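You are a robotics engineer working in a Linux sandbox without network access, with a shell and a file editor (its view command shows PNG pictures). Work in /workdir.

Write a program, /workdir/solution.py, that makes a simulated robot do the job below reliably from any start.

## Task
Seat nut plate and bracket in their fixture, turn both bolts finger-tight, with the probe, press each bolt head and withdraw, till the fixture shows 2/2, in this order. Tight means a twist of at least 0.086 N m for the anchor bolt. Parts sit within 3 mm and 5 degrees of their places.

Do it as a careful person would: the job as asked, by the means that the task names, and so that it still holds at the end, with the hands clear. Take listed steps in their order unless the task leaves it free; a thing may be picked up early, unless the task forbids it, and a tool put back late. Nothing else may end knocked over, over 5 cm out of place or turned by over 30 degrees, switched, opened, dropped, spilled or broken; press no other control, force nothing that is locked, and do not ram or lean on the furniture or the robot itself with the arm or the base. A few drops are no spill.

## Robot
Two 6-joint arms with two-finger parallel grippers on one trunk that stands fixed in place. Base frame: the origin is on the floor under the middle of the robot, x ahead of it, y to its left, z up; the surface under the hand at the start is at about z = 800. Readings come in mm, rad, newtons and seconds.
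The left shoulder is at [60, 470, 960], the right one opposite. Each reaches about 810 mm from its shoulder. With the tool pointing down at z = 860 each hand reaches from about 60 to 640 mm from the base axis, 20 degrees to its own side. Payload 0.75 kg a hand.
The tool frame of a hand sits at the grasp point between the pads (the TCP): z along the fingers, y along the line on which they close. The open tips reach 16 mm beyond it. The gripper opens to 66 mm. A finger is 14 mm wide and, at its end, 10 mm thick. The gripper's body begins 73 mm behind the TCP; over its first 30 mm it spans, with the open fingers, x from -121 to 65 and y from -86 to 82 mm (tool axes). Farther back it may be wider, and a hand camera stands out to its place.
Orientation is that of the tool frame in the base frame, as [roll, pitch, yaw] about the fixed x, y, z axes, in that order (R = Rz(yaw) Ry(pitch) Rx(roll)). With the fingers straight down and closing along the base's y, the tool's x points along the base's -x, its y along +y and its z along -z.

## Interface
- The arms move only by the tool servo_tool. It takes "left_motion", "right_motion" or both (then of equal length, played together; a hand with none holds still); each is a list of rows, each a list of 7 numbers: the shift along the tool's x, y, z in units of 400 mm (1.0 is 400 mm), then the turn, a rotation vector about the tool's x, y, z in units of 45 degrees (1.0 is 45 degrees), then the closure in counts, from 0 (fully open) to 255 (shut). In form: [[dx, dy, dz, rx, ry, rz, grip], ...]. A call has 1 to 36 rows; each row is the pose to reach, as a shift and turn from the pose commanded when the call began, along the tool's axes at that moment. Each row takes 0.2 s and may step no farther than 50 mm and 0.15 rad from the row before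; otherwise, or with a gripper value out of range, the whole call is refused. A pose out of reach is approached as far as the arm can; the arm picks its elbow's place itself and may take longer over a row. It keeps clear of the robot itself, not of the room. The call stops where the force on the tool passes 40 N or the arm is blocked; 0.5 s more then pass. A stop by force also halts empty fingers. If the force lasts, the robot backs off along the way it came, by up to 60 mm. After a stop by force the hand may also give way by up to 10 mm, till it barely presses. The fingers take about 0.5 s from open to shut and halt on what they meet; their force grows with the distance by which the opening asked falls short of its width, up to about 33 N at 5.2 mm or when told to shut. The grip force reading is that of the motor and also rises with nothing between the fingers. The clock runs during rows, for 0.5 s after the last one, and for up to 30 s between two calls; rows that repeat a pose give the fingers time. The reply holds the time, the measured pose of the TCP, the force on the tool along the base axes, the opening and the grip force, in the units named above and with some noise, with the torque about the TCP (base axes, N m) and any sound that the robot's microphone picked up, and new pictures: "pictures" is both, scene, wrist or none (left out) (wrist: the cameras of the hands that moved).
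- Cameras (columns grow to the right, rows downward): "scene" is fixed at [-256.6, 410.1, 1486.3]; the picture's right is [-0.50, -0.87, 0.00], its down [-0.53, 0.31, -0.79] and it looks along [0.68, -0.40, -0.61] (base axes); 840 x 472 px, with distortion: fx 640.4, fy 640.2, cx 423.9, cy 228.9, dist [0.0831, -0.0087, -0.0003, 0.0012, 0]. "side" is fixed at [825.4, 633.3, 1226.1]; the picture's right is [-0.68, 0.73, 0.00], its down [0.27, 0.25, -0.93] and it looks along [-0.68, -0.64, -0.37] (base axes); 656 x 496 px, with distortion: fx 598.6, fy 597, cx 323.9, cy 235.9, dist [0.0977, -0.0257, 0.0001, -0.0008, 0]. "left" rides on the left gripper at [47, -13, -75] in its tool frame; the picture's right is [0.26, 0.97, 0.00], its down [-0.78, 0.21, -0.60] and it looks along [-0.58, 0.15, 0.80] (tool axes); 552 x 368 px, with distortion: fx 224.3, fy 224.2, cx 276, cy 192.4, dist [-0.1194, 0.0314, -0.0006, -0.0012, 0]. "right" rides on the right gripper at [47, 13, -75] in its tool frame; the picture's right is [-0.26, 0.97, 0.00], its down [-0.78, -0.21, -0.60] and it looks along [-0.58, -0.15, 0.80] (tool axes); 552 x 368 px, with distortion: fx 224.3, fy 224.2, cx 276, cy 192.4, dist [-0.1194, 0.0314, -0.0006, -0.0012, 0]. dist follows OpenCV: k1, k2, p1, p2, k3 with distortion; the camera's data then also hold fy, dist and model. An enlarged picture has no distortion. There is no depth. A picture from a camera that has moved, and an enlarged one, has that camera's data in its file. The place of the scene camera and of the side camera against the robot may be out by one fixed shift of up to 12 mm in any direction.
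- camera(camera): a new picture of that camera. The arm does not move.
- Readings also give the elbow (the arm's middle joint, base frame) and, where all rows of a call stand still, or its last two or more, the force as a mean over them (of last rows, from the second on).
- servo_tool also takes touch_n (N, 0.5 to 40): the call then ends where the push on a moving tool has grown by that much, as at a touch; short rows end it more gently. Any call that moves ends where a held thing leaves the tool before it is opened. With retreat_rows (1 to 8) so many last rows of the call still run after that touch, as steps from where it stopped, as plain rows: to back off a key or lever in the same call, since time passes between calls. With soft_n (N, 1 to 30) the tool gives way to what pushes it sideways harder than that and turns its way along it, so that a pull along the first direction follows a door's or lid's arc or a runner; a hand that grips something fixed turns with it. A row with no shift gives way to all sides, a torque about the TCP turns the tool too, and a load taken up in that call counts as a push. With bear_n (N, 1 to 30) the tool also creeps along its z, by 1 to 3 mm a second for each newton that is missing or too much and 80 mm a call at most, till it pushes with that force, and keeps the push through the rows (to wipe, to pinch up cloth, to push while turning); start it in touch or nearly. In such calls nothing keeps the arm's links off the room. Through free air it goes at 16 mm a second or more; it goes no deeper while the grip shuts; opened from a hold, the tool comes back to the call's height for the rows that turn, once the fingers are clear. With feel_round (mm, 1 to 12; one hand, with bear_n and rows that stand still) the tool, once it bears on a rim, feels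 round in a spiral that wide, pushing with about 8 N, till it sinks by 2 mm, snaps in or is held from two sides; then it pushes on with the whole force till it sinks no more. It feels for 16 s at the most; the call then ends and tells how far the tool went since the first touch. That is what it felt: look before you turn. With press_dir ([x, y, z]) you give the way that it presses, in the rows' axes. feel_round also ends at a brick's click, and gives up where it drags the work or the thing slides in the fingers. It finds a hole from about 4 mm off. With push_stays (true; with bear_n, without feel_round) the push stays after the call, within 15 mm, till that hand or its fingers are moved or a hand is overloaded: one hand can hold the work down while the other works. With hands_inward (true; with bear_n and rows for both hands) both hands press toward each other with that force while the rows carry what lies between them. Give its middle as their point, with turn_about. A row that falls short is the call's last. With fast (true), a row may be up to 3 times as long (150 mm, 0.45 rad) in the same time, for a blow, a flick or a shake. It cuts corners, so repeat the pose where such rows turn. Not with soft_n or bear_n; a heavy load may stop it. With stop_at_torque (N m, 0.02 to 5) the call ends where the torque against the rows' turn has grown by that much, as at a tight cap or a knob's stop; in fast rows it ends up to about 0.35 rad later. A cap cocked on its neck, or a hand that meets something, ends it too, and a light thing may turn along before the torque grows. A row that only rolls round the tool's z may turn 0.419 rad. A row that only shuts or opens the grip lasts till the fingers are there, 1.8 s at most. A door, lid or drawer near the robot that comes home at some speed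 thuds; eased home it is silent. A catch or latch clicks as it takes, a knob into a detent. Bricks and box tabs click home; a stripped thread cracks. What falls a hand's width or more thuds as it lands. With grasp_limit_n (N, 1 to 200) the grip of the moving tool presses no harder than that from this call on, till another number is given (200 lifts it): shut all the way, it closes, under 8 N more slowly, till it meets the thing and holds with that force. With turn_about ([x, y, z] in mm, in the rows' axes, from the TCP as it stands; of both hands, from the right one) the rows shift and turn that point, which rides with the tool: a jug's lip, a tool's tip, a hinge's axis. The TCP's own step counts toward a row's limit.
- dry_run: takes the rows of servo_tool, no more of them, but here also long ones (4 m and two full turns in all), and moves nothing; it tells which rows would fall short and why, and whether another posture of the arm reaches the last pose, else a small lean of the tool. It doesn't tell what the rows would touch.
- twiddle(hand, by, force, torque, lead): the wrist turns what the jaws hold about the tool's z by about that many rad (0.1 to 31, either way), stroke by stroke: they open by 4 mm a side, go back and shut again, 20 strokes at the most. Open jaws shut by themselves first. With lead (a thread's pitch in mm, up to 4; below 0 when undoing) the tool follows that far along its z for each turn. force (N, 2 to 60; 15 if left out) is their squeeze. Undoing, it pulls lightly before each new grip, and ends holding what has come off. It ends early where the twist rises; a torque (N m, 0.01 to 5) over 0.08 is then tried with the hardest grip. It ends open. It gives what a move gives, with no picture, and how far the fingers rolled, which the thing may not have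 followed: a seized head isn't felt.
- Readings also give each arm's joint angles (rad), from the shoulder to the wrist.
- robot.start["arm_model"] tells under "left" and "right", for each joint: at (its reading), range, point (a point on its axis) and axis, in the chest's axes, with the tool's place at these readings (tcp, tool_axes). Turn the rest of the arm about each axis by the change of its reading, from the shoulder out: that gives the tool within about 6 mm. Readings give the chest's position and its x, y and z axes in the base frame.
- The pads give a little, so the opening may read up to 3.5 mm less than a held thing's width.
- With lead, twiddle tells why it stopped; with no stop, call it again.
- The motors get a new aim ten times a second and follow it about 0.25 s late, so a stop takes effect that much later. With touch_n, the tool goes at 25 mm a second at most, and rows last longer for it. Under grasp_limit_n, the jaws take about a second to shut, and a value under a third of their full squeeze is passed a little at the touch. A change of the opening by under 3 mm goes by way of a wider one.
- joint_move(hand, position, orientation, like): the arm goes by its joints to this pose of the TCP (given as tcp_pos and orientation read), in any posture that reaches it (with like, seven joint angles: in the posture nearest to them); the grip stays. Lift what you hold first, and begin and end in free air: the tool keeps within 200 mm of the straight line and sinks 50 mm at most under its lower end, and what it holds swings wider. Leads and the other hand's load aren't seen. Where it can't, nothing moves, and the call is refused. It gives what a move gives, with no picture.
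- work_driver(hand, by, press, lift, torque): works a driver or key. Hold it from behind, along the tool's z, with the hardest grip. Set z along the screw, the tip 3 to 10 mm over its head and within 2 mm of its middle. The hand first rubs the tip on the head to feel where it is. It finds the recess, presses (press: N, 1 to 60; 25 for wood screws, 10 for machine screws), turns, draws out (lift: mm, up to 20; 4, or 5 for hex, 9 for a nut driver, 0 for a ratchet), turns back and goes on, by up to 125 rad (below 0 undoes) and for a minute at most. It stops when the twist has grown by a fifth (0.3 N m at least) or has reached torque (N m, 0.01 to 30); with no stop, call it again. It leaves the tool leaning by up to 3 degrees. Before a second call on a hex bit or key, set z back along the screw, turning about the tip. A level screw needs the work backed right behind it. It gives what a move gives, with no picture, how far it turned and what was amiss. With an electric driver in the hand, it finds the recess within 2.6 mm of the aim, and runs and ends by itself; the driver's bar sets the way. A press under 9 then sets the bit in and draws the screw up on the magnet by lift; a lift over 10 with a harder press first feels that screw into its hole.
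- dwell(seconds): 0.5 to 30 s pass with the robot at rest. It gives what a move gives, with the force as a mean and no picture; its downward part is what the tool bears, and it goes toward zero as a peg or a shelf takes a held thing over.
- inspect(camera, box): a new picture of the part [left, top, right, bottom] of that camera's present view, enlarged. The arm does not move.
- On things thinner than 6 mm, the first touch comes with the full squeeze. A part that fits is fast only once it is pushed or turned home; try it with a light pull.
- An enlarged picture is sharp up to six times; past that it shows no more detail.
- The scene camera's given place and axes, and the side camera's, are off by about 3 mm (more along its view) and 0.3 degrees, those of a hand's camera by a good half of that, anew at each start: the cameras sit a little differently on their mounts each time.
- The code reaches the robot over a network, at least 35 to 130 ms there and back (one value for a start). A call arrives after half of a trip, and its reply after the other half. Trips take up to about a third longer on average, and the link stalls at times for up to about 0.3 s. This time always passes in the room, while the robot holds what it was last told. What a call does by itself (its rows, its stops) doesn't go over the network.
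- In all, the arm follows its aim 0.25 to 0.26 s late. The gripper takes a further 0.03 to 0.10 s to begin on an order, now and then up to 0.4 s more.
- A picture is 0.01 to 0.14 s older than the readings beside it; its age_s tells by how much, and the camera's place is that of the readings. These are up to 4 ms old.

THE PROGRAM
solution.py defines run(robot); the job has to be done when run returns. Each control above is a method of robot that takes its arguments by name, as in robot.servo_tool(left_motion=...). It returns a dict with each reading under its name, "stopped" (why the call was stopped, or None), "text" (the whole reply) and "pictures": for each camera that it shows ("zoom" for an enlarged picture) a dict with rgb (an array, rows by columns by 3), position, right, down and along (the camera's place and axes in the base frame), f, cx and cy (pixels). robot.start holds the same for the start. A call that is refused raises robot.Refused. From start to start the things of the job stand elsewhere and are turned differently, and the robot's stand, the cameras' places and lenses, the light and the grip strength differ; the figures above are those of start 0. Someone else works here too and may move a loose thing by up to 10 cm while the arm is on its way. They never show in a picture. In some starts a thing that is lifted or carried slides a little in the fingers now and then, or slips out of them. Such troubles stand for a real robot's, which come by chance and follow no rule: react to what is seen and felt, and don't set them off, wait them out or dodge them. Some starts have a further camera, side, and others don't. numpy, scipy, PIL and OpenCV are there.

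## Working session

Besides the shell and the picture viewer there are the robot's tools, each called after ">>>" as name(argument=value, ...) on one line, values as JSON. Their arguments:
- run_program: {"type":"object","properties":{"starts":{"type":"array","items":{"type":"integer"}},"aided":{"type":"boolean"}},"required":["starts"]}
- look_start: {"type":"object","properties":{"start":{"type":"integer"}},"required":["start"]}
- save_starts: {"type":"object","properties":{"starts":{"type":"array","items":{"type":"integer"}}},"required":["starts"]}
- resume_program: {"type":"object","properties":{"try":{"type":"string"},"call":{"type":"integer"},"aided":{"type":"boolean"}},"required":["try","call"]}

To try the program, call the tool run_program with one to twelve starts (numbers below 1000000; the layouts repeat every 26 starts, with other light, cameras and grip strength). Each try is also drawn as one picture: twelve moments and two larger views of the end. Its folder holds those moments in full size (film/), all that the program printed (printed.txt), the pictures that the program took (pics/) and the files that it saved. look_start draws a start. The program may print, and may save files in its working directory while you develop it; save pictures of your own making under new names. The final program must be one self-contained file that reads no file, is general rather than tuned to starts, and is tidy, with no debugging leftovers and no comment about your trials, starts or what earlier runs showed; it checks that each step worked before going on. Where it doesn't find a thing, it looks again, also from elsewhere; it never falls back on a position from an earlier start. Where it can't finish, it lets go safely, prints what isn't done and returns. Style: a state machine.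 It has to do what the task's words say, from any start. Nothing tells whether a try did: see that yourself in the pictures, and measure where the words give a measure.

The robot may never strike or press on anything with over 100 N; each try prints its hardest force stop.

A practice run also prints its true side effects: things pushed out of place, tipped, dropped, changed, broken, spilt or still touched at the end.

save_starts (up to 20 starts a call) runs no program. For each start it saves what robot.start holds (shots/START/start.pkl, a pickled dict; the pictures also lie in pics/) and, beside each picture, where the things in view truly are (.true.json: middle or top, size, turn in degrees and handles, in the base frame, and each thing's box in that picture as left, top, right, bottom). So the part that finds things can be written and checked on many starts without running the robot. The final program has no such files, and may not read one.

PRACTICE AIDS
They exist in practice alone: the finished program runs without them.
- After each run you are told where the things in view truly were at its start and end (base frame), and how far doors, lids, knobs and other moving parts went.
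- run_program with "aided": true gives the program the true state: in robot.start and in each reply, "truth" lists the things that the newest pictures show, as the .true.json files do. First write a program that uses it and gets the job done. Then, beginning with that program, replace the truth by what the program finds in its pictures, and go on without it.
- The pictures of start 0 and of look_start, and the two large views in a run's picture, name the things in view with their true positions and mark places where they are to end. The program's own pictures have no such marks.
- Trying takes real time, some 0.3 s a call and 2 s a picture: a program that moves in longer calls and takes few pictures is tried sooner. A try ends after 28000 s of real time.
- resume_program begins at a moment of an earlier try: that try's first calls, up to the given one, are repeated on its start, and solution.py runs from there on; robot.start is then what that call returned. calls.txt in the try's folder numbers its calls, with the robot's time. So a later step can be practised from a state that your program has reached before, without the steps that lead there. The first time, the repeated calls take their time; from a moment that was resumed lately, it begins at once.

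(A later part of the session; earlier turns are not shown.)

```bash
cd /workdir; cat src/m_job.py
```

```text
# ---------------------------------------------------------------- the job

def shows_full_count(view, fixture):
    """Whether the display's first sign, the count, is the same as its third, the total. None if it can't be read."""
    corners = np.float32([(0, 0), (400, 0), (400, 88), (0, 88)])
    warp = cv2.getPerspectiveTransform(np.float32(view.project(carry(fixture, SCREEN))), corners)
    green = cv2.warpPerspective(view.rgb, warp, (400, 88))[:, :, 1]
    cv2.imwrite('scr%03d.png' % SPY.n, green)
    if not view.shows(carry(fixture, SCREEN)).all() or np.percentile(green, 25) > 70 or green.max() < 130:
        return None
    count, total = green[8:80, 40:96], green[4:84, 114:186]
    say('READ', (count > 110).mean(), cv2.matchTemplate(total, count, cv2.TM_CCOEFF_NORMED).max())
    return (count > 110).mean() > 0.15 and cv2.matchTemplate(total, count, cv2.TM_CCOEFF_NORMED).max() > 0.85


class Job(Hands):
    """The state machine. Each state is a method that checks or does one step, and gives the next state."""
    VISITS = 10         # to one state, before the job is given up
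    ROUNDS = 4          # of pressing both heads
    TIGHT = 0.16        # N m

    def __init__(self, robot):
        super().__init__(robot)
        self.holes, self.bolt, self.tight_bolts, self.pressed = [HOLE_Y, -HOLE_Y], None, [], []
        self.flattened, self.rounds = False, 0
        self.undone = ['nut plate seated', 'bracket seated', 'bolts tight', 'heads pressed and 2/2 shown', 'probe put away']

    def carry_out(self):
        state, visits, upset = self.survey, collections.Counter(), False
        while state is not None:
            visits[state, len(self.holes)] += 1
            if visits[state, len(self.holes)] > self.VISITS:
                state = {self.let_go: self.withdraw, self.withdraw: None}.get(state, self.let_go)
                continue
            try:
                say('STATE', state.__name__, SPY.n)
                if upset:
                    self.recover()
                upset = False
                state = state()
            except (Setback, self.robot.Refused) as trouble:
                say('SETBACK', trouble)
                upset = True
        print('Not done: ' + ', '.join(self.undone) if self.undone else 'The job is done.')

    def done(self, step):
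        self.undone = [other for other in self.undone if other != step]

    def survey(self):
        bench = self.bench
        if not bench.fixture.found:
            self.find_fixture()
        for arm in self.arms:
            if not self.cameras[arm].calibrated and not self.take_bearings(arm):
                raise Setback(f'the {arm.side} camera does not find the fixture')
        self.overview = self.survey_strip()
        for thing in (bench.probe, bench.holder, bench.block, *bench.loose):
            self.locate(thing)
        return self.seat_plate

    def miss_from(self, thing, places):
        """How far a thing's corners lie from the nearest of some places on the fixture."""
        if thing.rider is not None:
            return np.inf
        self.locate(thing)
        corners = carry(inverse(self.bench.fixture.pose) @ thing.pose, thing.shape.corners)
        miss = min(np.linalg.norm(corners - carry(place, thing.shape.corners), axis=1).max() for place in places)
        say('SITS', thing.name, miss, tw(twist_between(self.bench.fixture.pose @ places[0], thing.pose)))
        return miss

    def seat_plate(self):
        bench = self.bench
        plate, fixture = bench.plate, bench.fixture
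        places = turned_copies(PLATE, shift(NEST_X, 0, DECK))
        if self.miss_from(plate, places) < 3.5:
            bench.fix(plate, DECK)
            self.done('nut plate seated')
            return self.seat_bracket
        self.lower_in(self.fetch(plate, fixture, places), 6.8, 2.5, [fixture])
        self.release(plate)
        return self.seat_plate

    def seat_bracket(self):
        bench = self.bench
        bracket, fixture, seat = bench.bracket, bench.fixture, shift(BRACKET_X, 0, REST)
        miss = self.miss_from(bracket, [seat])
        if miss < 3.5:
            bench.fix(bracket, REST)
            fixture.shape = LOADED_FIXTURE
            self.done('bracket seated')
            return self.start_bolt
        pins = np.array([(*pin, REST) for pin in PINS])
        holes = carry(inverse(fixture.pose) @ bracket.pose @ inverse(seat), pins) if miss < 40 else np.inf
        if np.linalg.norm((holes - pins)[:, :2], axis=1).max() < 3.5 and not self.flattened:
            self.flattened = True
            spots = [(x, y, SHEET) for x in (-22, -7, 8) for y in (-48, 0, 48)]
            self.press_flat(bracket, fixture.pose @ seat, spots)
            return self.seat_bracket
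        self.flattened = False
        drops = np.arange(7, 15.1, 1.0)
        costs = ((drops - 7) / 5) ** 2 + 2 * np.maximum(drops - 13, 0)
        way = self.fetch(bracket, fixture, np.array([shift(0, 0, drop) @ seat for drop in drops]), costs)
        drop = way.place[2, 3] - REST
        self.lower_in(way, PIN_HEIGHT - drop, 0, [fixture])
        self.release(bracket, drop)
        return self.seat_bracket

    def hole_depth(self, bolt, expected):
        """The height of a bolt's tip on the fixture if it stands in the present hole, else None."""
        if bolt.rider is not None:
            return None
        bench = self.bench
        foot = carry(bench.bracket.pose, (NEST_X - BRACKET_X, self.holes[0], expected - REST))
        if not bolt.examined and length((bolt.middle if bolt.found else bolt.last_seen) - foot) < 40:
            self.sight_upright(bolt, foot)
        self.locate(bolt)
        top = carry(bolt.pose, (0, 0, BOLT_TOP)) - carry(bench.bracket.pose, (NEST_X - BRACKET_X, self.holes[0], -REST))
        say('HOLE', bolt.name, top - (0, 0, BOLT_TOP), tilt_of(bolt.pose) / DEG, TRUTH(bolt))
        if length(top[:2]) < 4.5 and tilt_of(bolt.pose) < 20 * DEG and top[2] - BOLT_TOP < BOLT_STARTED + 2.8:
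            return top[2] - BOLT_TOP

    def start_bolt(self):
        bench = self.bench
        bracket, side = bench.bracket, self.holes[0]
        if self.bolt is None:
            self.free_hands()
            self.bolt = max([bolt for bolt in bench.bolts if bolt in bench.loose], key=lambda bolt: bolt.middle[1] * side)
        if self.hole_depth(self.bolt, BOLT_STARTED) is not None:
            return self.tighten_bolt
        places = turned_copies(BOLT, shift(NEST_X - BRACKET_X, side, BOLT_STARTED - REST))
        self.stand_in(self.fetch(self.bolt, bracket, places), REST + SHEET - BOLT_STARTED, [bench.fixture, bracket])
        self.release(self.bolt)
        return self.start_bolt

    def tighten_bolt(self):
        bench, bolt = self.bench, self.bolt
        tip = self.hole_depth(bolt, np.clip(bolt.pose[2, 3] - TABLE, BOLT_HOME, BOLT_STARTED) if bolt.found else BOLT_HOME + 5)
        if tip is None:
            return self.start_bolt
        self.free_hands()
        bench.level(bolt, min(tip, BOLT_STARTED))
        cost, arm, attitude, ends = self.planner.turning(bolt)
        for other in bench.loose:
            if other is not bolt and cost > 5:
                with bench.without(other):
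                    in_the_way = self.planner.turning(bolt)[0] + 3 < cost
                leg = self.planner.aside(other, bolt.middle) if in_the_way else Leg()
                if leg.arm:
                    self.move(leg)
                    return self.tighten_bolt
        if arm is None:
            raise Setback(f'no hand has room to turn the {bolt.name}')
        say('TURNING', cost, arm.side, ends)
        try:
            self.turn_home(bolt, arm, attitude, ends)
        finally:
            bolt.examined = False
        tip = self.hole_depth(bolt, BOLT_HOME)
        if tip is None or tip > BOLT_HOME + 3.5:
            raise Setback(f'the {bolt.name} is not home')
        bench.fix(bolt, BOLT_HOME)
        self.tight_bolts.append(bolt)
        self.holes, self.bolt = self.holes[1:], None
        if self.holes:
            return self.start_bolt
        self.done('bolts tight')
        return self.press_heads

    def turn_home(self, bolt, arm, attitude, ends):
        """Turns a bolt in by its head, stroke by stroke, till two strokes running end at the twist."""
        marks = self.bench.fixture, self.bench.bracket

        def tool(up, roll):
            pose = shift(*bolt.middle[:2], bolt.pose[2, 3] + HEAD_GRIP + up) @ attitude @ shift(0, 0, -TIPS)
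            return pose @ turn(Z * (roll - arm.linkage.solve(pose)[5]))
        arm.set_gap(TURNING_GAP)
        self.travel(arm, tool(30, ends[0]))
        self.confirm(arm, bolt, *marks)
        arm.glide(tool(10, ends[0]), pace=5)
        arm.settle(tool(8, ends[0]), across=1.0, upward=2)
        arm.glide(tool(0.5, ends[0]), pace=3)
        stops, total = 0, 0.0
        for stroke in itertools.count():
            arm.settle(tool(0, arm.joints[5]), across=0.9, upward=0.9, degrees=1.5)
            arm.set_gap(0)
            if not 12 < arm.gap < 17.5:
                arm.set_gap(TURNING_GAP)
                raise Setback(f'the fingers missed the head of the {bolt.name}')
            begin, near_home = arm.joints[5], bolt.pose[2, 3] < TABLE + BOLT_HOME + 2
            try:
                arm.roll(ends[1], 0.2 if near_home else 0.39, stop_at_torque=self.TIGHT)
                stops = 0
            except Stopped as stop:
                stops += 1
                say('STOP', stop)
            turned = arm.joints[5] - begin
            total += turned
            arm.set_gap(TURNING_GAP)
            sunk = min(PITCH * turned / (2 * np.pi), max(bolt.pose[2, 3] - TABLE - BOLT_HOME, 0))
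            bolt.local = shift(0, 0, -sunk) @ bolt.local @ turn(-Z * turned)
            say('stroke', stroke, '%.2f' % turned, bolt.pose[:3, 3], TRUTH(bolt))
            if stops >= 2:
                break
            if total > 1.6 * 2 * np.pi * (BOLT_STARTED - BOLT_HOME) / PITCH:
                raise Setback(f'the {bolt.name} does not get tight')
            arm.roll(ends[0])
            if stroke % 3 == 0 or stops:
                self.belief.loosen(bolt, spread((0.3, 0.3, 1.0), (1, 1, 15)))
                self.confirm(arm, bolt, *marks)
        arm.glide(arm.pose @ shift(0, 0, -40), pace=6)
        self.rise(arm)

    def press_heads(self):
        bench = self.bench
        for bolt in self.tight_bolts:
            if bolt not in self.pressed:
                way = self.fetch(bench.probe, bolt, turned_copies(PROBE, shift(0, 0, BOLT_TOP - SOCKET)))
                self.lower_in(way, SOCKET, 3 + self.rounds, [bench.fixture, bench.bracket])
                way.arm.wait(1.0)
                say('PRESS', tw(twist_between(way.goal, bench.probe.pose)), TRUTH(bench.probe), TRUTH(bolt))
                way.arm.glide(shift(0, 0, 30 - way.height) @ way.arm.pose, pace=4)
                self.pressed.append(bolt)
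        return self.stow_probe

    def stow_probe(self):
        bench = self.bench
        probe, holder = bench.probe, bench.holder
        if probe.rider is None:
            self.locate(probe)
            if length(carry(inverse(holder.pose), probe.pose[:3, 3]) - (0, 0, HOLDER_FLOOR)) < 12:
                self.done('probe put away')
                return self.read_display
        way = self.fetch(probe, holder, turned_copies(PROBE, shift(0, 0, HOLDER_RIM + 2)))
        self.lower_in(Descent(probe, holder, shift(0, 0, HOLDER_FLOOR - HOLDER_RIM - 2) @ way.place), HOLDER_RIM - HOLDER_FLOOR, 2, [holder])
        self.release(probe)
        return self.stow_probe

    def read_display(self):
        """Goes on if the count is full. If not, the heads are pressed again, every second time after more tightening."""
        fixture = self.bench.fixture
        for heading in (0.3, -0.3, 0.6, -0.6):
            screen = carry(fixture.pose, SCREEN)
            arm = self.go_see(screen.mean(axis=0), 240, along=unit(slanted(heading + heading_of(fixture.pose)) + 0.3 * Z), thing=fixture)
            self.look(arm, fixture)
            full = shows_full_count(self.picture(self.cameras[arm], carry(fixture.pose, SCREEN), 10, fixture), fixture.pose)
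            if full:
                self.done('heads pressed and 2/2 shown')
                return self.withdraw
            if full is not None and heading < 0:
                break
        self.pressed, self.rounds = [], self.rounds + 1
        if self.rounds == self.ROUNDS:
            return self.withdraw
        self.undone.append('probe put away')
        return self.press_heads if self.rounds % 2 else self.tighten_again

    def tighten_again(self):
        for bolt in self.tight_bolts:
            cost, arm, attitude, ends = self.planner.turning(bolt)
            if arm is not None:
                self.turn_home(bolt, arm, attitude, ends)
        return self.press_heads

    def let_go(self):
        for arm in self.arms:
            if arm.held is not None:
                self.put_down(arm.held)
        return self.withdraw

    def withdraw(self):
        for arm in self.arms:
            self.park(arm)
        return None


def run(robot):
    Job(robot).carry_out()
```

```bash
cd /workdir; cat src/l_hands.py
```

```text
# ---------------------------------------------------------------- picking up and putting down

class Descent:
    """The way of a held thing straight down to a place on a base, kept up with what is believed of both."""

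    def __init__(self, thing, base, place):
        self.thing, self.arm, self.base, self.place = thing, thing.rider, base, place
        self.planned = self.goal @ inverse(thing.local)

    @property
    def goal(self):
        return self.base.pose @ self.place

    @property
    def point(self):
        """The thing's foot, on the tool."""
        return self.thing.local[:3, 3]

    @property
    def height(self):
        return self.thing.middle[2] - carry(self.goal, self.thing.shape.middle)[2]

    def tool(self, up, aside=(0, 0)):
        local = self.thing.local
        return shift(*aside, up) @ unspun(self.thing.shape, self.goal, self.planned @ local) @ inverse(local)

    def sink(self, press):
        """Goes down step by step while the thing follows, aiming at most `press` below the place."""
        before = np.inf
        while before - 1.5 > self.height > 0.5 - press:
            before = self.height
            self.arm.glide(self.tool(max(before - (4.5 if before < 14 else 12), -press)), pace=1.5, touching=True)


class Hands(Scout):
    """Picks things up, carries them, works them into their places and lets them go."""

    def confirm(self, arm, thing, *marks):
        """Makes sure that a thing is where it is believed to be, or close by. The marks tell where the hand is."""
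        if marks:
            self.look(arm, *marks)
        if not self.look(arm, thing)[0]:
            self.belief.loosen(thing, spread((5, 5, 0.5), (1, 1, 6)))
            if not self.look(arm, thing, border=25)[0]:
                thing.examined = False
                raise Setback(f'the {thing.name} is not where it was')

    def check_hold(self, thing, *marks):
        """Follows a held thing as it slides or swings in the fingers. One that no longer shows is marked as unknown."""
        arm, bench = thing.rider, self.bench
        if arm.gap < 1:
            raise Setback(f'the {thing.name} has left the hand')
        if marks:
            self.look(arm, *marks)
        for border in (14, 30):
            self.belief.loosen(thing, spread((1.0, 0.2, 1.0), (0.3, 0.6, 1)) if thing.shape is BOLT else spread((1.2, 0.2, 1.2), (1, 3, 1)))
            view = self.picture(self.cameras[arm], carry(thing.pose, thing.shape.corners), border, thing)
            bench.note_swing(thing, view)
            if bench.track(thing, view):
                return
        if thing.examined:
            thing.examined = False
            raise Setback(f'the {thing.name} does not show between the fingers')

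    def pick(self, leg):
        arm, thing, planned = leg.arm, leg.thing, leg.thing.pose

        def tool(back):
            return unspun(thing.shape, thing.pose, planned) @ leg.grasp.hold @ shift(0, 0, -back)
        arm.set_gap(leg.opening)
        self.travel(arm, tool(60))
        self.belief.loosen(thing, spread((2, 2, 0), (0, 0, 2)))
        self.confirm(arm, thing)
        arm.glide(tool(28))
        self.confirm(arm, thing)
        arm.settle(tool(20), across=1.0, upward=2.5, degrees=1.5)
        arm.glide(tool(1), pace=5)
        arm.settle(tool(0), across=0.8, upward=0.8)
        self.confirm(arm, thing)
        arm.settle(tool(0), across=0.6, upward=0.8, degrees=1.2)
        local = inverse(arm.pose) @ thing.pose
        arm.set_gap(0)
        if not max(leg.grasp.width - 4, 1) < arm.gap < leg.grasp.width + 2:
            arm.set_gap(leg.opening)
            self.bench.set_down(thing, thing.pose, 3, 5)
            raise Setback(f'the fingers missed the {thing.name}')
        self.bench.take_up(thing, arm, local)
        self.rise(arm, 18)
        self.check_hold(thing)

    def hover(self, way, entry, marks):
        """Carries a thing to just over a rim that lies `entry` above its place."""
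        self.travel(way.arm, way.tool(entry + 22))
        for height in (entry + 10, entry + 4):
            self.check_hold(way.thing, *marks)
            if length(twist_between(way.planned, way.tool(0))[3:]) > 12 * DEG and way.thing.examined:
                raise Setback(f'the {way.thing.name} has swung in the fingers')
            way.arm.glide(way.tool(height), pace=6 if height > entry + 5 else 2)

    def lower_in(self, way, entry, press, marks=()):
        """Brings a held thing down to its place through a rim; it is swung round wherever it catches."""
        thing, arm = way.thing, way.arm
        self.hover(way, entry, marks)
        arm.settle(way.tool(entry + 3), way.point, across=0.5 if entry else 1.5, upward=1.8, degrees=(0.9, 0.9, 0.5))
        way.sink(press)
        for radius in (3, 4.5, 6, 7.5) if entry else ():
            if way.height < 1.5 and (radius > 3 or thing.shape in STANCES):
                break
            arm.circle(way.point, radius)
            way.sink(press)
        self.check_hold(thing, *marks)
        if way.height > (2.5 if entry else 5 if thing.examined else 20):
            raise Setback(f'the {thing.name} does not go down')

    def stand_in(self, way, entry, marks):
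        """Stands a bolt in a hole. Pressed on the rim it would tip in the fingers, so there it is lifted and set anew."""
        bolt, arm = way.thing, way.arm
        self.hover(way, entry + 3, marks)
        for aside in [(0, 0)] + [(1.6 * np.cos(a), 1.6 * np.sin(a)) for a in np.arange(5) * 144 * DEG]:
            arm.settle(way.tool(entry + 7, aside), way.point, across=1.2, upward=2, degrees=(1.2, 1.2, 4))
            self.check_hold(bolt, *marks)
            for _ in range(7):
                arm.nudge(way.tool(max(min(way.height - 0.4, entry + 2.5), entry + 1), aside), way.point)
                if way.height < entry + 3.2 and length(arm.miss(way.tool(0, aside), way.point)[:2]) < 0.55:
                    break
            say('   OVER', np.round(aside, 1), tw(twist_between(way.goal, bolt.pose)), TRUTH(bolt))
            for up in (entry - 1, 1, -1.5, -2.5):
                arm.nudge(way.tool(max(up, way.height - 4), aside), way.point, touching=True)
                say('   STAND', up, tw(twist_between(way.goal, bolt.pose)), arm.force)
            self.check_hold(bolt)
            say('   STOOD', tw(twist_between(way.goal, bolt.pose)), way.height, tilt_of(bolt.pose) / DEG, TRUTH(bolt))
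            if way.height < 3.3:
                return
            if tilt_of(bolt.pose) > 9 * DEG:
                arm.glide(shift(0, 0, 25) @ arm.pose, pace=3)
                raise Setback(f'the {bolt.name} has tipped in the fingers')
            arm.glide(shift(0, 0, entry + 12 - way.height) @ arm.pose, pace=3)
        raise Setback(f'the {bolt.name} does not go into its hole')

    def release(self, thing, drop=0.0):
        arm, pose = thing.rider, shift(0, 0, -drop) @ thing.pose
        arm.set_gap(arm.gap + (10 if thing.shape is not BRACKET else 6.5))
        self.bench.set_down(thing, pose, 2, 3)
        arm.glide(arm.pose @ shift(0, 0, -45), pace=6)
        self.rise(arm)

    def put_down(self, thing, place=None):
        """Leaves a held thing on the bench: at this place, or else at any free one."""
        goal = None if place is None else self.planner.end_for(thing, turned_copies(thing.shape, place))
        for tilt in STANCES.get(thing.shape, (0,)):
            if goal is None:
                places, costs = self.planner.out_of_the_way(thing, tilt)
                spun = [unspun(thing.shape, place, thing.pose) for place in places] if tilt else places
                goal = self.planner.end_for(thing, np.array(spun), costs) if len(places) else None
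        if goal is None:
            raise Setback(f'there is no place for the {thing.name}')
        fixture = self.bench.fixture
        self.lower_in(Descent(thing, fixture, inverse(fixture.pose) @ goal), 0, 0.7 if thing.shape is BOLT else 2.0)
        self.release(thing)

    def move(self, leg):
        self.pick(leg)
        if leg.interim:
            self.put_down(leg.thing, leg.goal)
            self.locate(leg.thing)

    def free_hands(self):
        for arm in self.arms:
            if arm.held is not None:
                self.put_down(arm.held)
        for thing in self.bench.loose:
            self.locate(thing)

    def fetch(self, thing, base, places, extra=0.0):
        """Gets a thing into a hand, gripped so that it can go to one of some places on a base; gives the way there."""
        for _ in range(8):
            if thing.rider is not None and thing.examined:
                goal = self.planner.end_for(thing, base.pose @ places, extra)
                if goal is not None:
                    return Descent(thing, base, inverse(base.pose) @ goal)
            self.free_hands()
            self.move(self.planner.next_leg(thing, base.pose @ places, extra))
        raise Setback(f'the {thing.name} could not be gripped as it has to be')

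    def press_flat(self, thing, seat, spots):
        """Pushes a thing that hangs askew onto its seat, with shut fingertips on the highest of some spots on it."""
        obstacles, options = self.bench.obstacles([thing]), []
        attitudes = np.array([turn(Z * heading) @ turn(Y * lean) @ DOWN @ shift(0, 0, -TIPS)
                              for heading in np.arange(12) * 30 * DEG for lean in LEANS[5:12]])
        for arm, now, then in ((arm, *pair) for arm in self.arms for pair in zip(carry(thing.pose, spots), carry(seat, spots))):
            tools = shift(*now[:2], then[2] + 3) @ attitudes
            costs = self.planner.strain(arm, tools, upright=3) + then[2] - now[2]
            options += [(cost, arm, tool, now[2] - then[2]) for cost, tool in zip(costs, tools) if cost < np.inf]
        for _, arm, tool, excess in sorted(options, key=lambda option: option[0]):
            if self.planner.room(arm, arm.linkage.solve(tool), 0, obstacles) > 1:
                thing.examined = False
                arm.set_gap(0)
                self.bench.loose.remove(thing)
                try:
                    self.travel(arm, shift(0, 0, excess + 25) @ tool)
                finally:
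                    self.bench.loose.append(thing)
                arm.glide(shift(0, 0, -6) @ tool, pace=2, touching=True)
                arm.glide(shift(0, 0, 40) @ tool, pace=6)
                return
        raise Setback(f'no finger gets at the {thing.name}')

    def recover(self):
        """After a setback: notes what has left a hand, and takes the hands clear of the work."""
        for arm in self.arms:
            arm.set_gap(0 if arm.held else np.clip(arm.gap + 4, 10, arm.OPEN))
            if arm.held and arm.gap < 1:
                self.bench.let_fall(arm.held)
            if not self.at_rest(arm):
                arm.glide(shift(0, 0, 20) @ arm.pose if arm.held else arm.pose @ shift(0, 0, -25), pace=5, touching=True)
                with contextlib.suppress(self.robot.Refused):
                    arm.start_afresh()
                self.rise(arm)
```

```bash
cd /workdir; cat src/k_scout.py
```

```text
# ---------------------------------------------------------------- looking for things

def slanted(heading):
    """A line of sight that runs down at a slant, toward a heading."""
    return np.array([0.6 * np.cos(heading), 0.6 * np.sin(heading), -0.8])


def wobbles(shape, turns):
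    return np.array([shift(shape.middle) @ rotation @ shift(-shape.middle) for rotation in turns])


def turn_grid(*degrees):
    return [turn(np.array(vector) * DEG) for vector in itertools.product(*degrees)]


def orange_spots(view):
    hsv = cv2.cvtColor(cv2.GaussianBlur(view.rgb, (0, 0), 1), cv2.COLOR_RGB2HSV)
    _, _, stats, middles = cv2.connectedComponentsWithStats(cv2.inRange(hsv, (4, 140, 90), (17, 255, 255)))
    return [middles[k + 1] for k in np.argsort(-stats[1:, 4])[:5] if stats[k + 1, 4] > 40]


def probes_behind(view, pixel):
    """The poses of a probe that stands, leans or lies on the bench with its cap at this pixel."""
    caps = LYING[PROBE][:, :3] @ (0, 0, PROBE_CAP, 1)
    return [shift(view.on_level(pixel, TABLE + cap[2]) - cap) @ pose for cap, pose in zip(caps, LYING[PROBE])]


def lying_poses(shape, tilts):
    """Poses at rest on z = 0, for pairs of a tilt and the headings that go with it, in degrees."""
    return np.array([resting(shape, 0, 0, heading * DEG, tilt * DEG, 0) for tilt, headings in tilts for heading in headings])


LYING = {PLATE: lying_poses(PLATE, [(0, range(0, 180, 5)), (90, range(0, 180, 5))]),
         BRACKET: lying_poses(BRACKET, [(0, range(0, 360, 3))]),
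         BLOCK: lying_poses(BLOCK, [(0, range(0, 180, 5))]),
         HOLDER: lying_poses(HOLDER, [(0, range(0, 360, 6))]),
         BOLT: lying_poses(BOLT, [(0, (0, 20, 40)), (180, (0, 20, 40)), (35, range(0, 360, 30)),
                                  (68, range(0, 360, 15)), (112, range(0, 360, 15))]),
         PROBE: lying_poses(PROBE, [(0, (0,))] + [(tilt, range(0, 360, 6)) for tilt in (12, 24, 34, 42, 49, 57, 66, 77, 88.5)])}
WOBBLES = {PLATE: wobbles(PLATE, turn_grid(range(-10, 11, 5), range(-24, 25, 12), range(-8, 9, 4))),
           BRACKET: wobbles(BRACKET, turn_grid(range(-10, 11, 5), range(-24, 25, 8), range(-6, 7, 3))),
           BLOCK: wobbles(BLOCK, turn_grid((0,), (0,), range(-8, 9, 4))),
           HOLDER: wobbles(HOLDER, turn_grid((0,), (0,), range(-8, 9, 4))),
           PROBE: wobbles(PROBE, turn_grid(range(-12, 13, 3), range(-12, 13, 3), (0,))),
           BOLT: wobbles(BOLT, [turn(Z * heading) @ turn(Y * tilt) @ turn(Z * (spin - heading)) for tilt in np.linspace(0, np.pi, 11)
                                for heading in np.linspace(0, 2 * np.pi, int(20 * np.sin(tilt)) + 1, endpoint=False)
                                for spin in np.arange(3) * 20 * DEG])}
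LOOSE = spread((8, 8, 12), 7)


class Scout:
    """Carries the hands' cameras about and finds the things on the bench."""
    SIGHT = unit(np.array([-0.15, 0.0, 1.0]))       # the middle of what a hand's camera sees past the fingers

    def __init__(self, robot):
        self.robot, self.belief = robot, Belief()
        self.bench = Bench(self.belief)
        self.arms = [Arm(robot, side, self.belief) for side in ('left', 'right')]
        self.cameras = {arm: Camera(robot, arm.side, self.belief, arm) for arm in self.arms}
        self.fixed_cameras = [Camera(robot, name, self.belief) for name in ('scene', 'side') if name in robot.start['pictures']]
        self.planner, self.overview = Planner(self.bench, self.arms), []

    @staticmethod
    def rest_pose(arm):
        return shift(arm.linkage.shoulder + (230, 0, 130)) @ DOWN

    def at_rest(self, arm):
        return length(arm.pose[:3, 3] - self.rest_pose(arm)[:3, 3]) < 40

    def park(self, arm):
        if not self.at_rest(arm):
            arm.follow(self.planner.route(arm, self.rest_pose(arm)), 40)

    def travel(self, arm, target):
        for other in self.arms:
            if other is not arm:
                self.park(other)
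        arm.follow(self.planner.route(arm, target), 14 if arm.held else 40)

    def rise(self, arm, height=0.0):
        """Lifts a hand straight up, at least this far, till it and what it holds are clear of everything."""
        obstacles, start = self.bench.obstacles(), arm.pose
        while height < 240 and self.planner.room(arm, arm.linkage.solve(shift(0, 0, height) @ start, spare=5),
                                                 arm.gap, obstacles, arm.held) < 6:
            height += 6
        if height:
            arm.glide(arm.linkage.tool(arm.linkage.solve(shift(0, 0, height) @ start, spare=5)), pace=5)

    def go_see(self, point, distance, arms=None, along=-Z, turned=0.0, thing=None):
        """Brings a hand's camera to where it sees a point: if it can, along that direction and turned so about it."""
        aims = np.array([turn(Z * heading) @ turn(Y * tilt) @ turn(Z * (roll - heading)) @ DOWN
                         for tilt in np.array([0, 15, 30, 45]) * DEG for heading in np.arange(12 if tilt else 1) * 30 * DEG
                         for roll in np.arange(8) * 45 * DEG])
        sights = aims[:, :3, :3] @ self.SIGHT
        wishes = 12 * (1 - sights @ along) + 1.5 * (1 + aims[:, :2, 0] @ (np.cos(turned), np.sin(turned)))
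        options = []
        for arm, stretch in itertools.product(arms or self.arms, (1, 1.25, 1.6)):
            poses = shift(point) @ aims @ shift(-self.cameras[arm].local[:3, 3] - stretch * distance * self.SIGHT)
            costs = self.planner.strain(arm, poses, upright=0) + wishes + 5 * (stretch - 1) + 1.0 * self.at_rest(arm)
            options += [(cost, arm, pose) for cost, pose in zip(costs, poses) if cost < np.inf]
        obstacles = self.bench.obstacles()
        solids = [(other.shape, inverse(other.pose)) for other in self.bench.things
                  if other.found and other.rider is None and thing not in (None, other)]
        for fussy, (_, arm, pose) in itertools.product((True, False), sorted(options, key=lambda option: option[0])):
            eye = carry(pose, self.cameras[arm].local[:3, 3])
            target = (point + 12 * unit(eye - point))[None]
            if fussy and any(shape.hides(carry(back, eye), carry(back, target), 4)[0] for shape, back in solids):
                continue
            if self.bench.clearance(*self.bench.arm_cloud(arm, arm.linkage.solve(pose), arm.gap, arm.held), obstacles) >= 12:
                self.travel(arm, pose)
                return arm
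        raise Setback('no hand can get a view of the place')

    def look(self, arm, *things, border=12):
        """One picture around some things, and whether each was found in it."""
        view = self.cameras[arm].shoot(np.vstack([carry(thing.pose, thing.shape.corners) for thing in things]), border)
        return [self.bench.track(thing, view) for thing in things]

    def picture(self, camera, points=None, border=10, seen=None):
        view = camera.shoot(points, border)
        if view is None:
            raise Setback(f'the {camera.name} camera does not see the place')
        view.blockers = self.bench.blockers(view, seen)
        return view

    def find_fixture(self):
        """Looks along the bench till the fixture shows, and then sets both arms' errors by it."""
        fixture = self.bench.fixture
        for turns, x, y in itertools.product((np.arange(-2, 3), np.arange(120)), (400, 500, 320), (0, 220, -220)):
            arm = self.go_see(np.array([x, y, TABLE]), 400)
            self.cameras[arm].calibrate()
            places = np.array([(x + dx, y + dy, TABLE) for dx in (-80, 0, 80) for dy in range(-200, 201, 100)])
            view = self.picture(self.cameras[arm], places, 70)
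            top = view.from_above(places, 170, 0.8)
            fits = [fit for place in places for fit in
                    top.search(FIXTURE, [shift(place) @ turn(Z * k * 3 * DEG) for k in turns], 55, level=True)[:1]]
            for fit in sorted(fits, key=lambda fit: -fit.support * min(fit.seen + 0.3, 1))[:2]:
                say('   fixture candidate', fit.pose[:3, 3], fit.support, fit.seen)
                self.bench.set_down(fixture, fit.pose, (25, 25, 0.3), (0.1, 0.1, 4))
                if self.take_bearings(arm):
                    return
                fixture.local = None
        raise Setback('the fixture is nowhere to be seen')

    def take_bearings(self, arm):
        """Learns an arm's errors from views of the fixture; tells whether it showed."""
        fixture, shown = self.bench.fixture, 0
        for along, turned in ((-Z, 0), (slanted(0.5), 0.9), (slanted(-0.5), -0.9), (slanted(0), 0)):
            self.go_see(fixture.pose[:3, 3], 320, [arm], along, turned, fixture)
            self.cameras[arm].calibrate()
            view = self.picture(self.cameras[arm], carry(fixture.pose, FIXTURE.corners), 15 if shown else 60)
            shown += self.bench.track(fixture, view, least=0.55)
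            if shown == 3:
                break
        return shown > 0

    def survey_patch(self, centre, half, along=-Z):
        """A picture of a patch of the bench, with the patch's tiles."""
        fixture = self.bench.fixture.pose
        counts = np.ceil(np.array(half) / 50)
        tiles = carry(fixture, [(centre[0] + x, centre[1] + y, 0) for x, y in itertools.product(
            *((np.arange(n) - (n - 1) / 2) * 2 * h / n for n, h in zip(counts, half)))])
        middle = tiles.mean(axis=0)
        arm = self.go_see(middle, 130 + 3 * half[1], along=along, turned=np.sign(middle[1]) * np.pi / 2 * (half[0] > half[1]))
        return self.picture(self.cameras[arm], tiles, 65), tiles

    def survey_strip(self, offset=0, along=-Z):
        return [self.survey_patch((20, y), (150, 90), along) for y in range(offset + 380, -420, -180)]

    def scan(self, thing, view, tiles):
        """Rough poses at which a picture may show a thing."""
        shape = thing.shape
        fingers = view.blockers[-1:] if view.source.rider else []
        known = [(other.shape, other.pose, 0.6) for other in self.bench.things if other.found and other is not thing]
        view.blockers = known + fingers
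        if shape is PROBE:
            rough = [fit for pixel in orange_spots(view) for fit in view.search(PROBE, probes_behind(view, pixel), 5)[:3]]
        else:
            top = view.from_above(tiles, 50 + shape.radius, 1.2 / shape.grain)
            for other, pose, _ in view.blockers:
                top.pass_over(other, pose, whole=other not in (FIXTURE, LOADED_FIXTURE, BRACKET))
            rough = [fit for tile in tiles for fit in top.search(shape, shift(tile) @ LYING[shape], 55, level=True)[:2]]
        rough = sorted((fit for fit in rough if self.bench.holds(carry(fit.pose, shape.middle))), key=lambda fit: -fit.merit)[:6]
        for fit in rough:
            while fit.pose[2, 3] < TABLE + 90 and not self.bench.admits(thing, fit.pose, 3):
                fit.pose = shift(3 * unit(view.eye - fit.pose[:3, 3])) @ fit.pose
        fits = [view.refine(shape, fit.pose, fit.pose, spread((3, 3, 5), 3), 2.4 * shape.grain) for fit in rough]
        return [Fit(fit.pose, min(fit.support, 1.5 * first.support), fit.seen) for first, fit in zip(rough, fits)]

    def surveys(self, thing):
        """Sets of pictures in which to seek a thing: those at hand, its last place, then the whole strip from new sides."""
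        if thing.last_seen is None:
            yield self.overview
        for half, along in ((70, -Z), (140, -Z), (110, slanted(1.2)), (110, slanted(-1.2))) if thing.last_seen is not None else ():
            x, y, _ = carry(inverse(self.bench.fixture.pose), thing.last_seen)
            yield [self.survey_patch((np.clip(x, half - 130, 170 - half), y + side * half / 2), (half, 70), along)
                   for side in ((0,) if half == 70 else (1, -1))]
        for offset, along in ((90, -Z), (45, slanted(1.4)), (135, slanted(-1.4))):
            self.overview = self.survey_strip(offset, along)
            yield self.overview

    def locate(self, thing):
        """Makes sure of where a thing lies; if it is not where it was, it is sought."""
        if thing.rider is not None or thing.examined or thing.found and self.examine(thing):
            return
        if thing.found:
            self.bench.lose(thing)
        refuted = []
        for patches in self.surveys(thing):
            if thing.shape is PROBE:
                cameras = self.fixed_cameras + [self.cameras[arm] for arm in self.arms]
                patches = patches + [(self.picture(camera), None) for camera in cameras]
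            fits = []
            for patch in patches:
                fresh = [fit for fit in self.scan(thing, *patch)
                         if sum(length((carry(fit.pose, thing.shape.middle) - spot)[:2]) < 20 for spot in refuted) < 2]
                fits = sorted(fits + fresh, key=lambda fit: -fit.merit)
                if fits and fits[0].merit > 0.69 and not refuted:
                    break
            say('   SCAN', thing.name, [(carry(f.pose, thing.shape.middle).round().astype(int).tolist(), round(f.support, 2), round(float(f.seen), 2)) for f in fits[:5]])
            tried = 0
            for fit in fits:
                middle = carry(fit.pose, thing.shape.middle)
                if tried < 2 and fit.merit > 0.36 and not (tried and any(length((middle - spot)[:2]) < 20 for spot in refuted)):
                    self.bench.set_down(thing, fit.pose, 5, 5)
                    if self.examine(thing):
                        return
                    refuted.append(middle)
                    thing.local, tried = None, tried + 1
        raise Setback(f'the {thing.name} is nowhere to be seen')

    def sight_upright(self, bolt, foot):
        """Follows a bolt that is expected to stand at a place on the fixture from three sides; tells whether it does."""
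        bench, before = self.bench, bolt.local
        bench.set_down(bolt, shift(foot), (1.5, 1.5, 3), (1, 1, 20))
        for along in (-Z, slanted(0.9), slanted(-0.9)):
            arm = self.go_see(bolt.middle, 170, along=along, thing=bolt)
            self.look(arm, bench.fixture, bench.bracket)
            bolt.examined = self.bench.track(bolt, self.picture(self.cameras[arm], bolt.middle, 35), least=0.5)
            if not bolt.examined:
                bolt.local = before
                break
        return bolt.examined

    def close_up(self, thing, along):
        """A close picture of a thing, and the poses that fit it best."""
        shape, fixture = thing.shape, self.bench.fixture
        arm = self.go_see(thing.middle, 140 + 1.7 * shape.radius, along=along, thing=thing)
        if length(thing.middle - fixture.middle) < 120:
            self.look(arm, fixture)
        view = self.picture(self.cameras[arm], carry(thing.pose, shape.corners), 22, thing)
        rough = view.search(shape, thing.pose @ WOBBLES[shape], 22)[:10]
        fits = [view.refine(shape, fit.pose, fit.pose, LOOSE, 2.4 * shape.grain) for fit in rough]
        return view, sorted(fits, key=lambda fit: -fit.merit)[:4]

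    def examine(self, thing):
        """Pins a roughly known thing down from two sides; tells whether it is really there."""
        shape, looks, best = thing.shape, [], Fit(None)
        across = wrapped(heading_of(thing.pose) + (np.pi / 2 if shape in STANCES else 0), np.pi)
        across = 0.0 if shape in STANCES and tilt_of(thing.pose) < 20 * DEG else across
        for along in (-Z, slanted(across), slanted(across + 1.3), slanted(across - 1.3)):
            looks.append(self.close_up(thing, along))
            for pair in looks[:-1]:
                for (view, fits), (other, _) in itertools.permutations((pair, looks[-1])):
                    if unit(view.eye - thing.middle) @ unit(other.eye - thing.middle) < np.cos(17 * DEG):
                        agreed = [view.agree(other, shape, fit, LOOSE) for fit in fits]
                        sound = [fit for fit in agreed if fit.seen > 0.3 and self.bench.admits(thing, fit.pose, 5)]
                        best = max([best, *sound], key=lambda fit: fit.merit)
            single = max((fit for _, fits in looks for fit in fits), key=lambda fit: fit.merit, default=Fit(None))
            EXAMINED(self, thing, looks, single, best)
            if best.merit > 0.6 - 0.025 * len(looks):
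                self.bench.settle_at(thing, best.pose)
                self.bench.track(thing, looks[-1][0])
                return True
            if len(looks) > 1 and single.merit < 0.48:
                break
            if single.merit > 0.48:
                thing.local = single.pose
        return False
```

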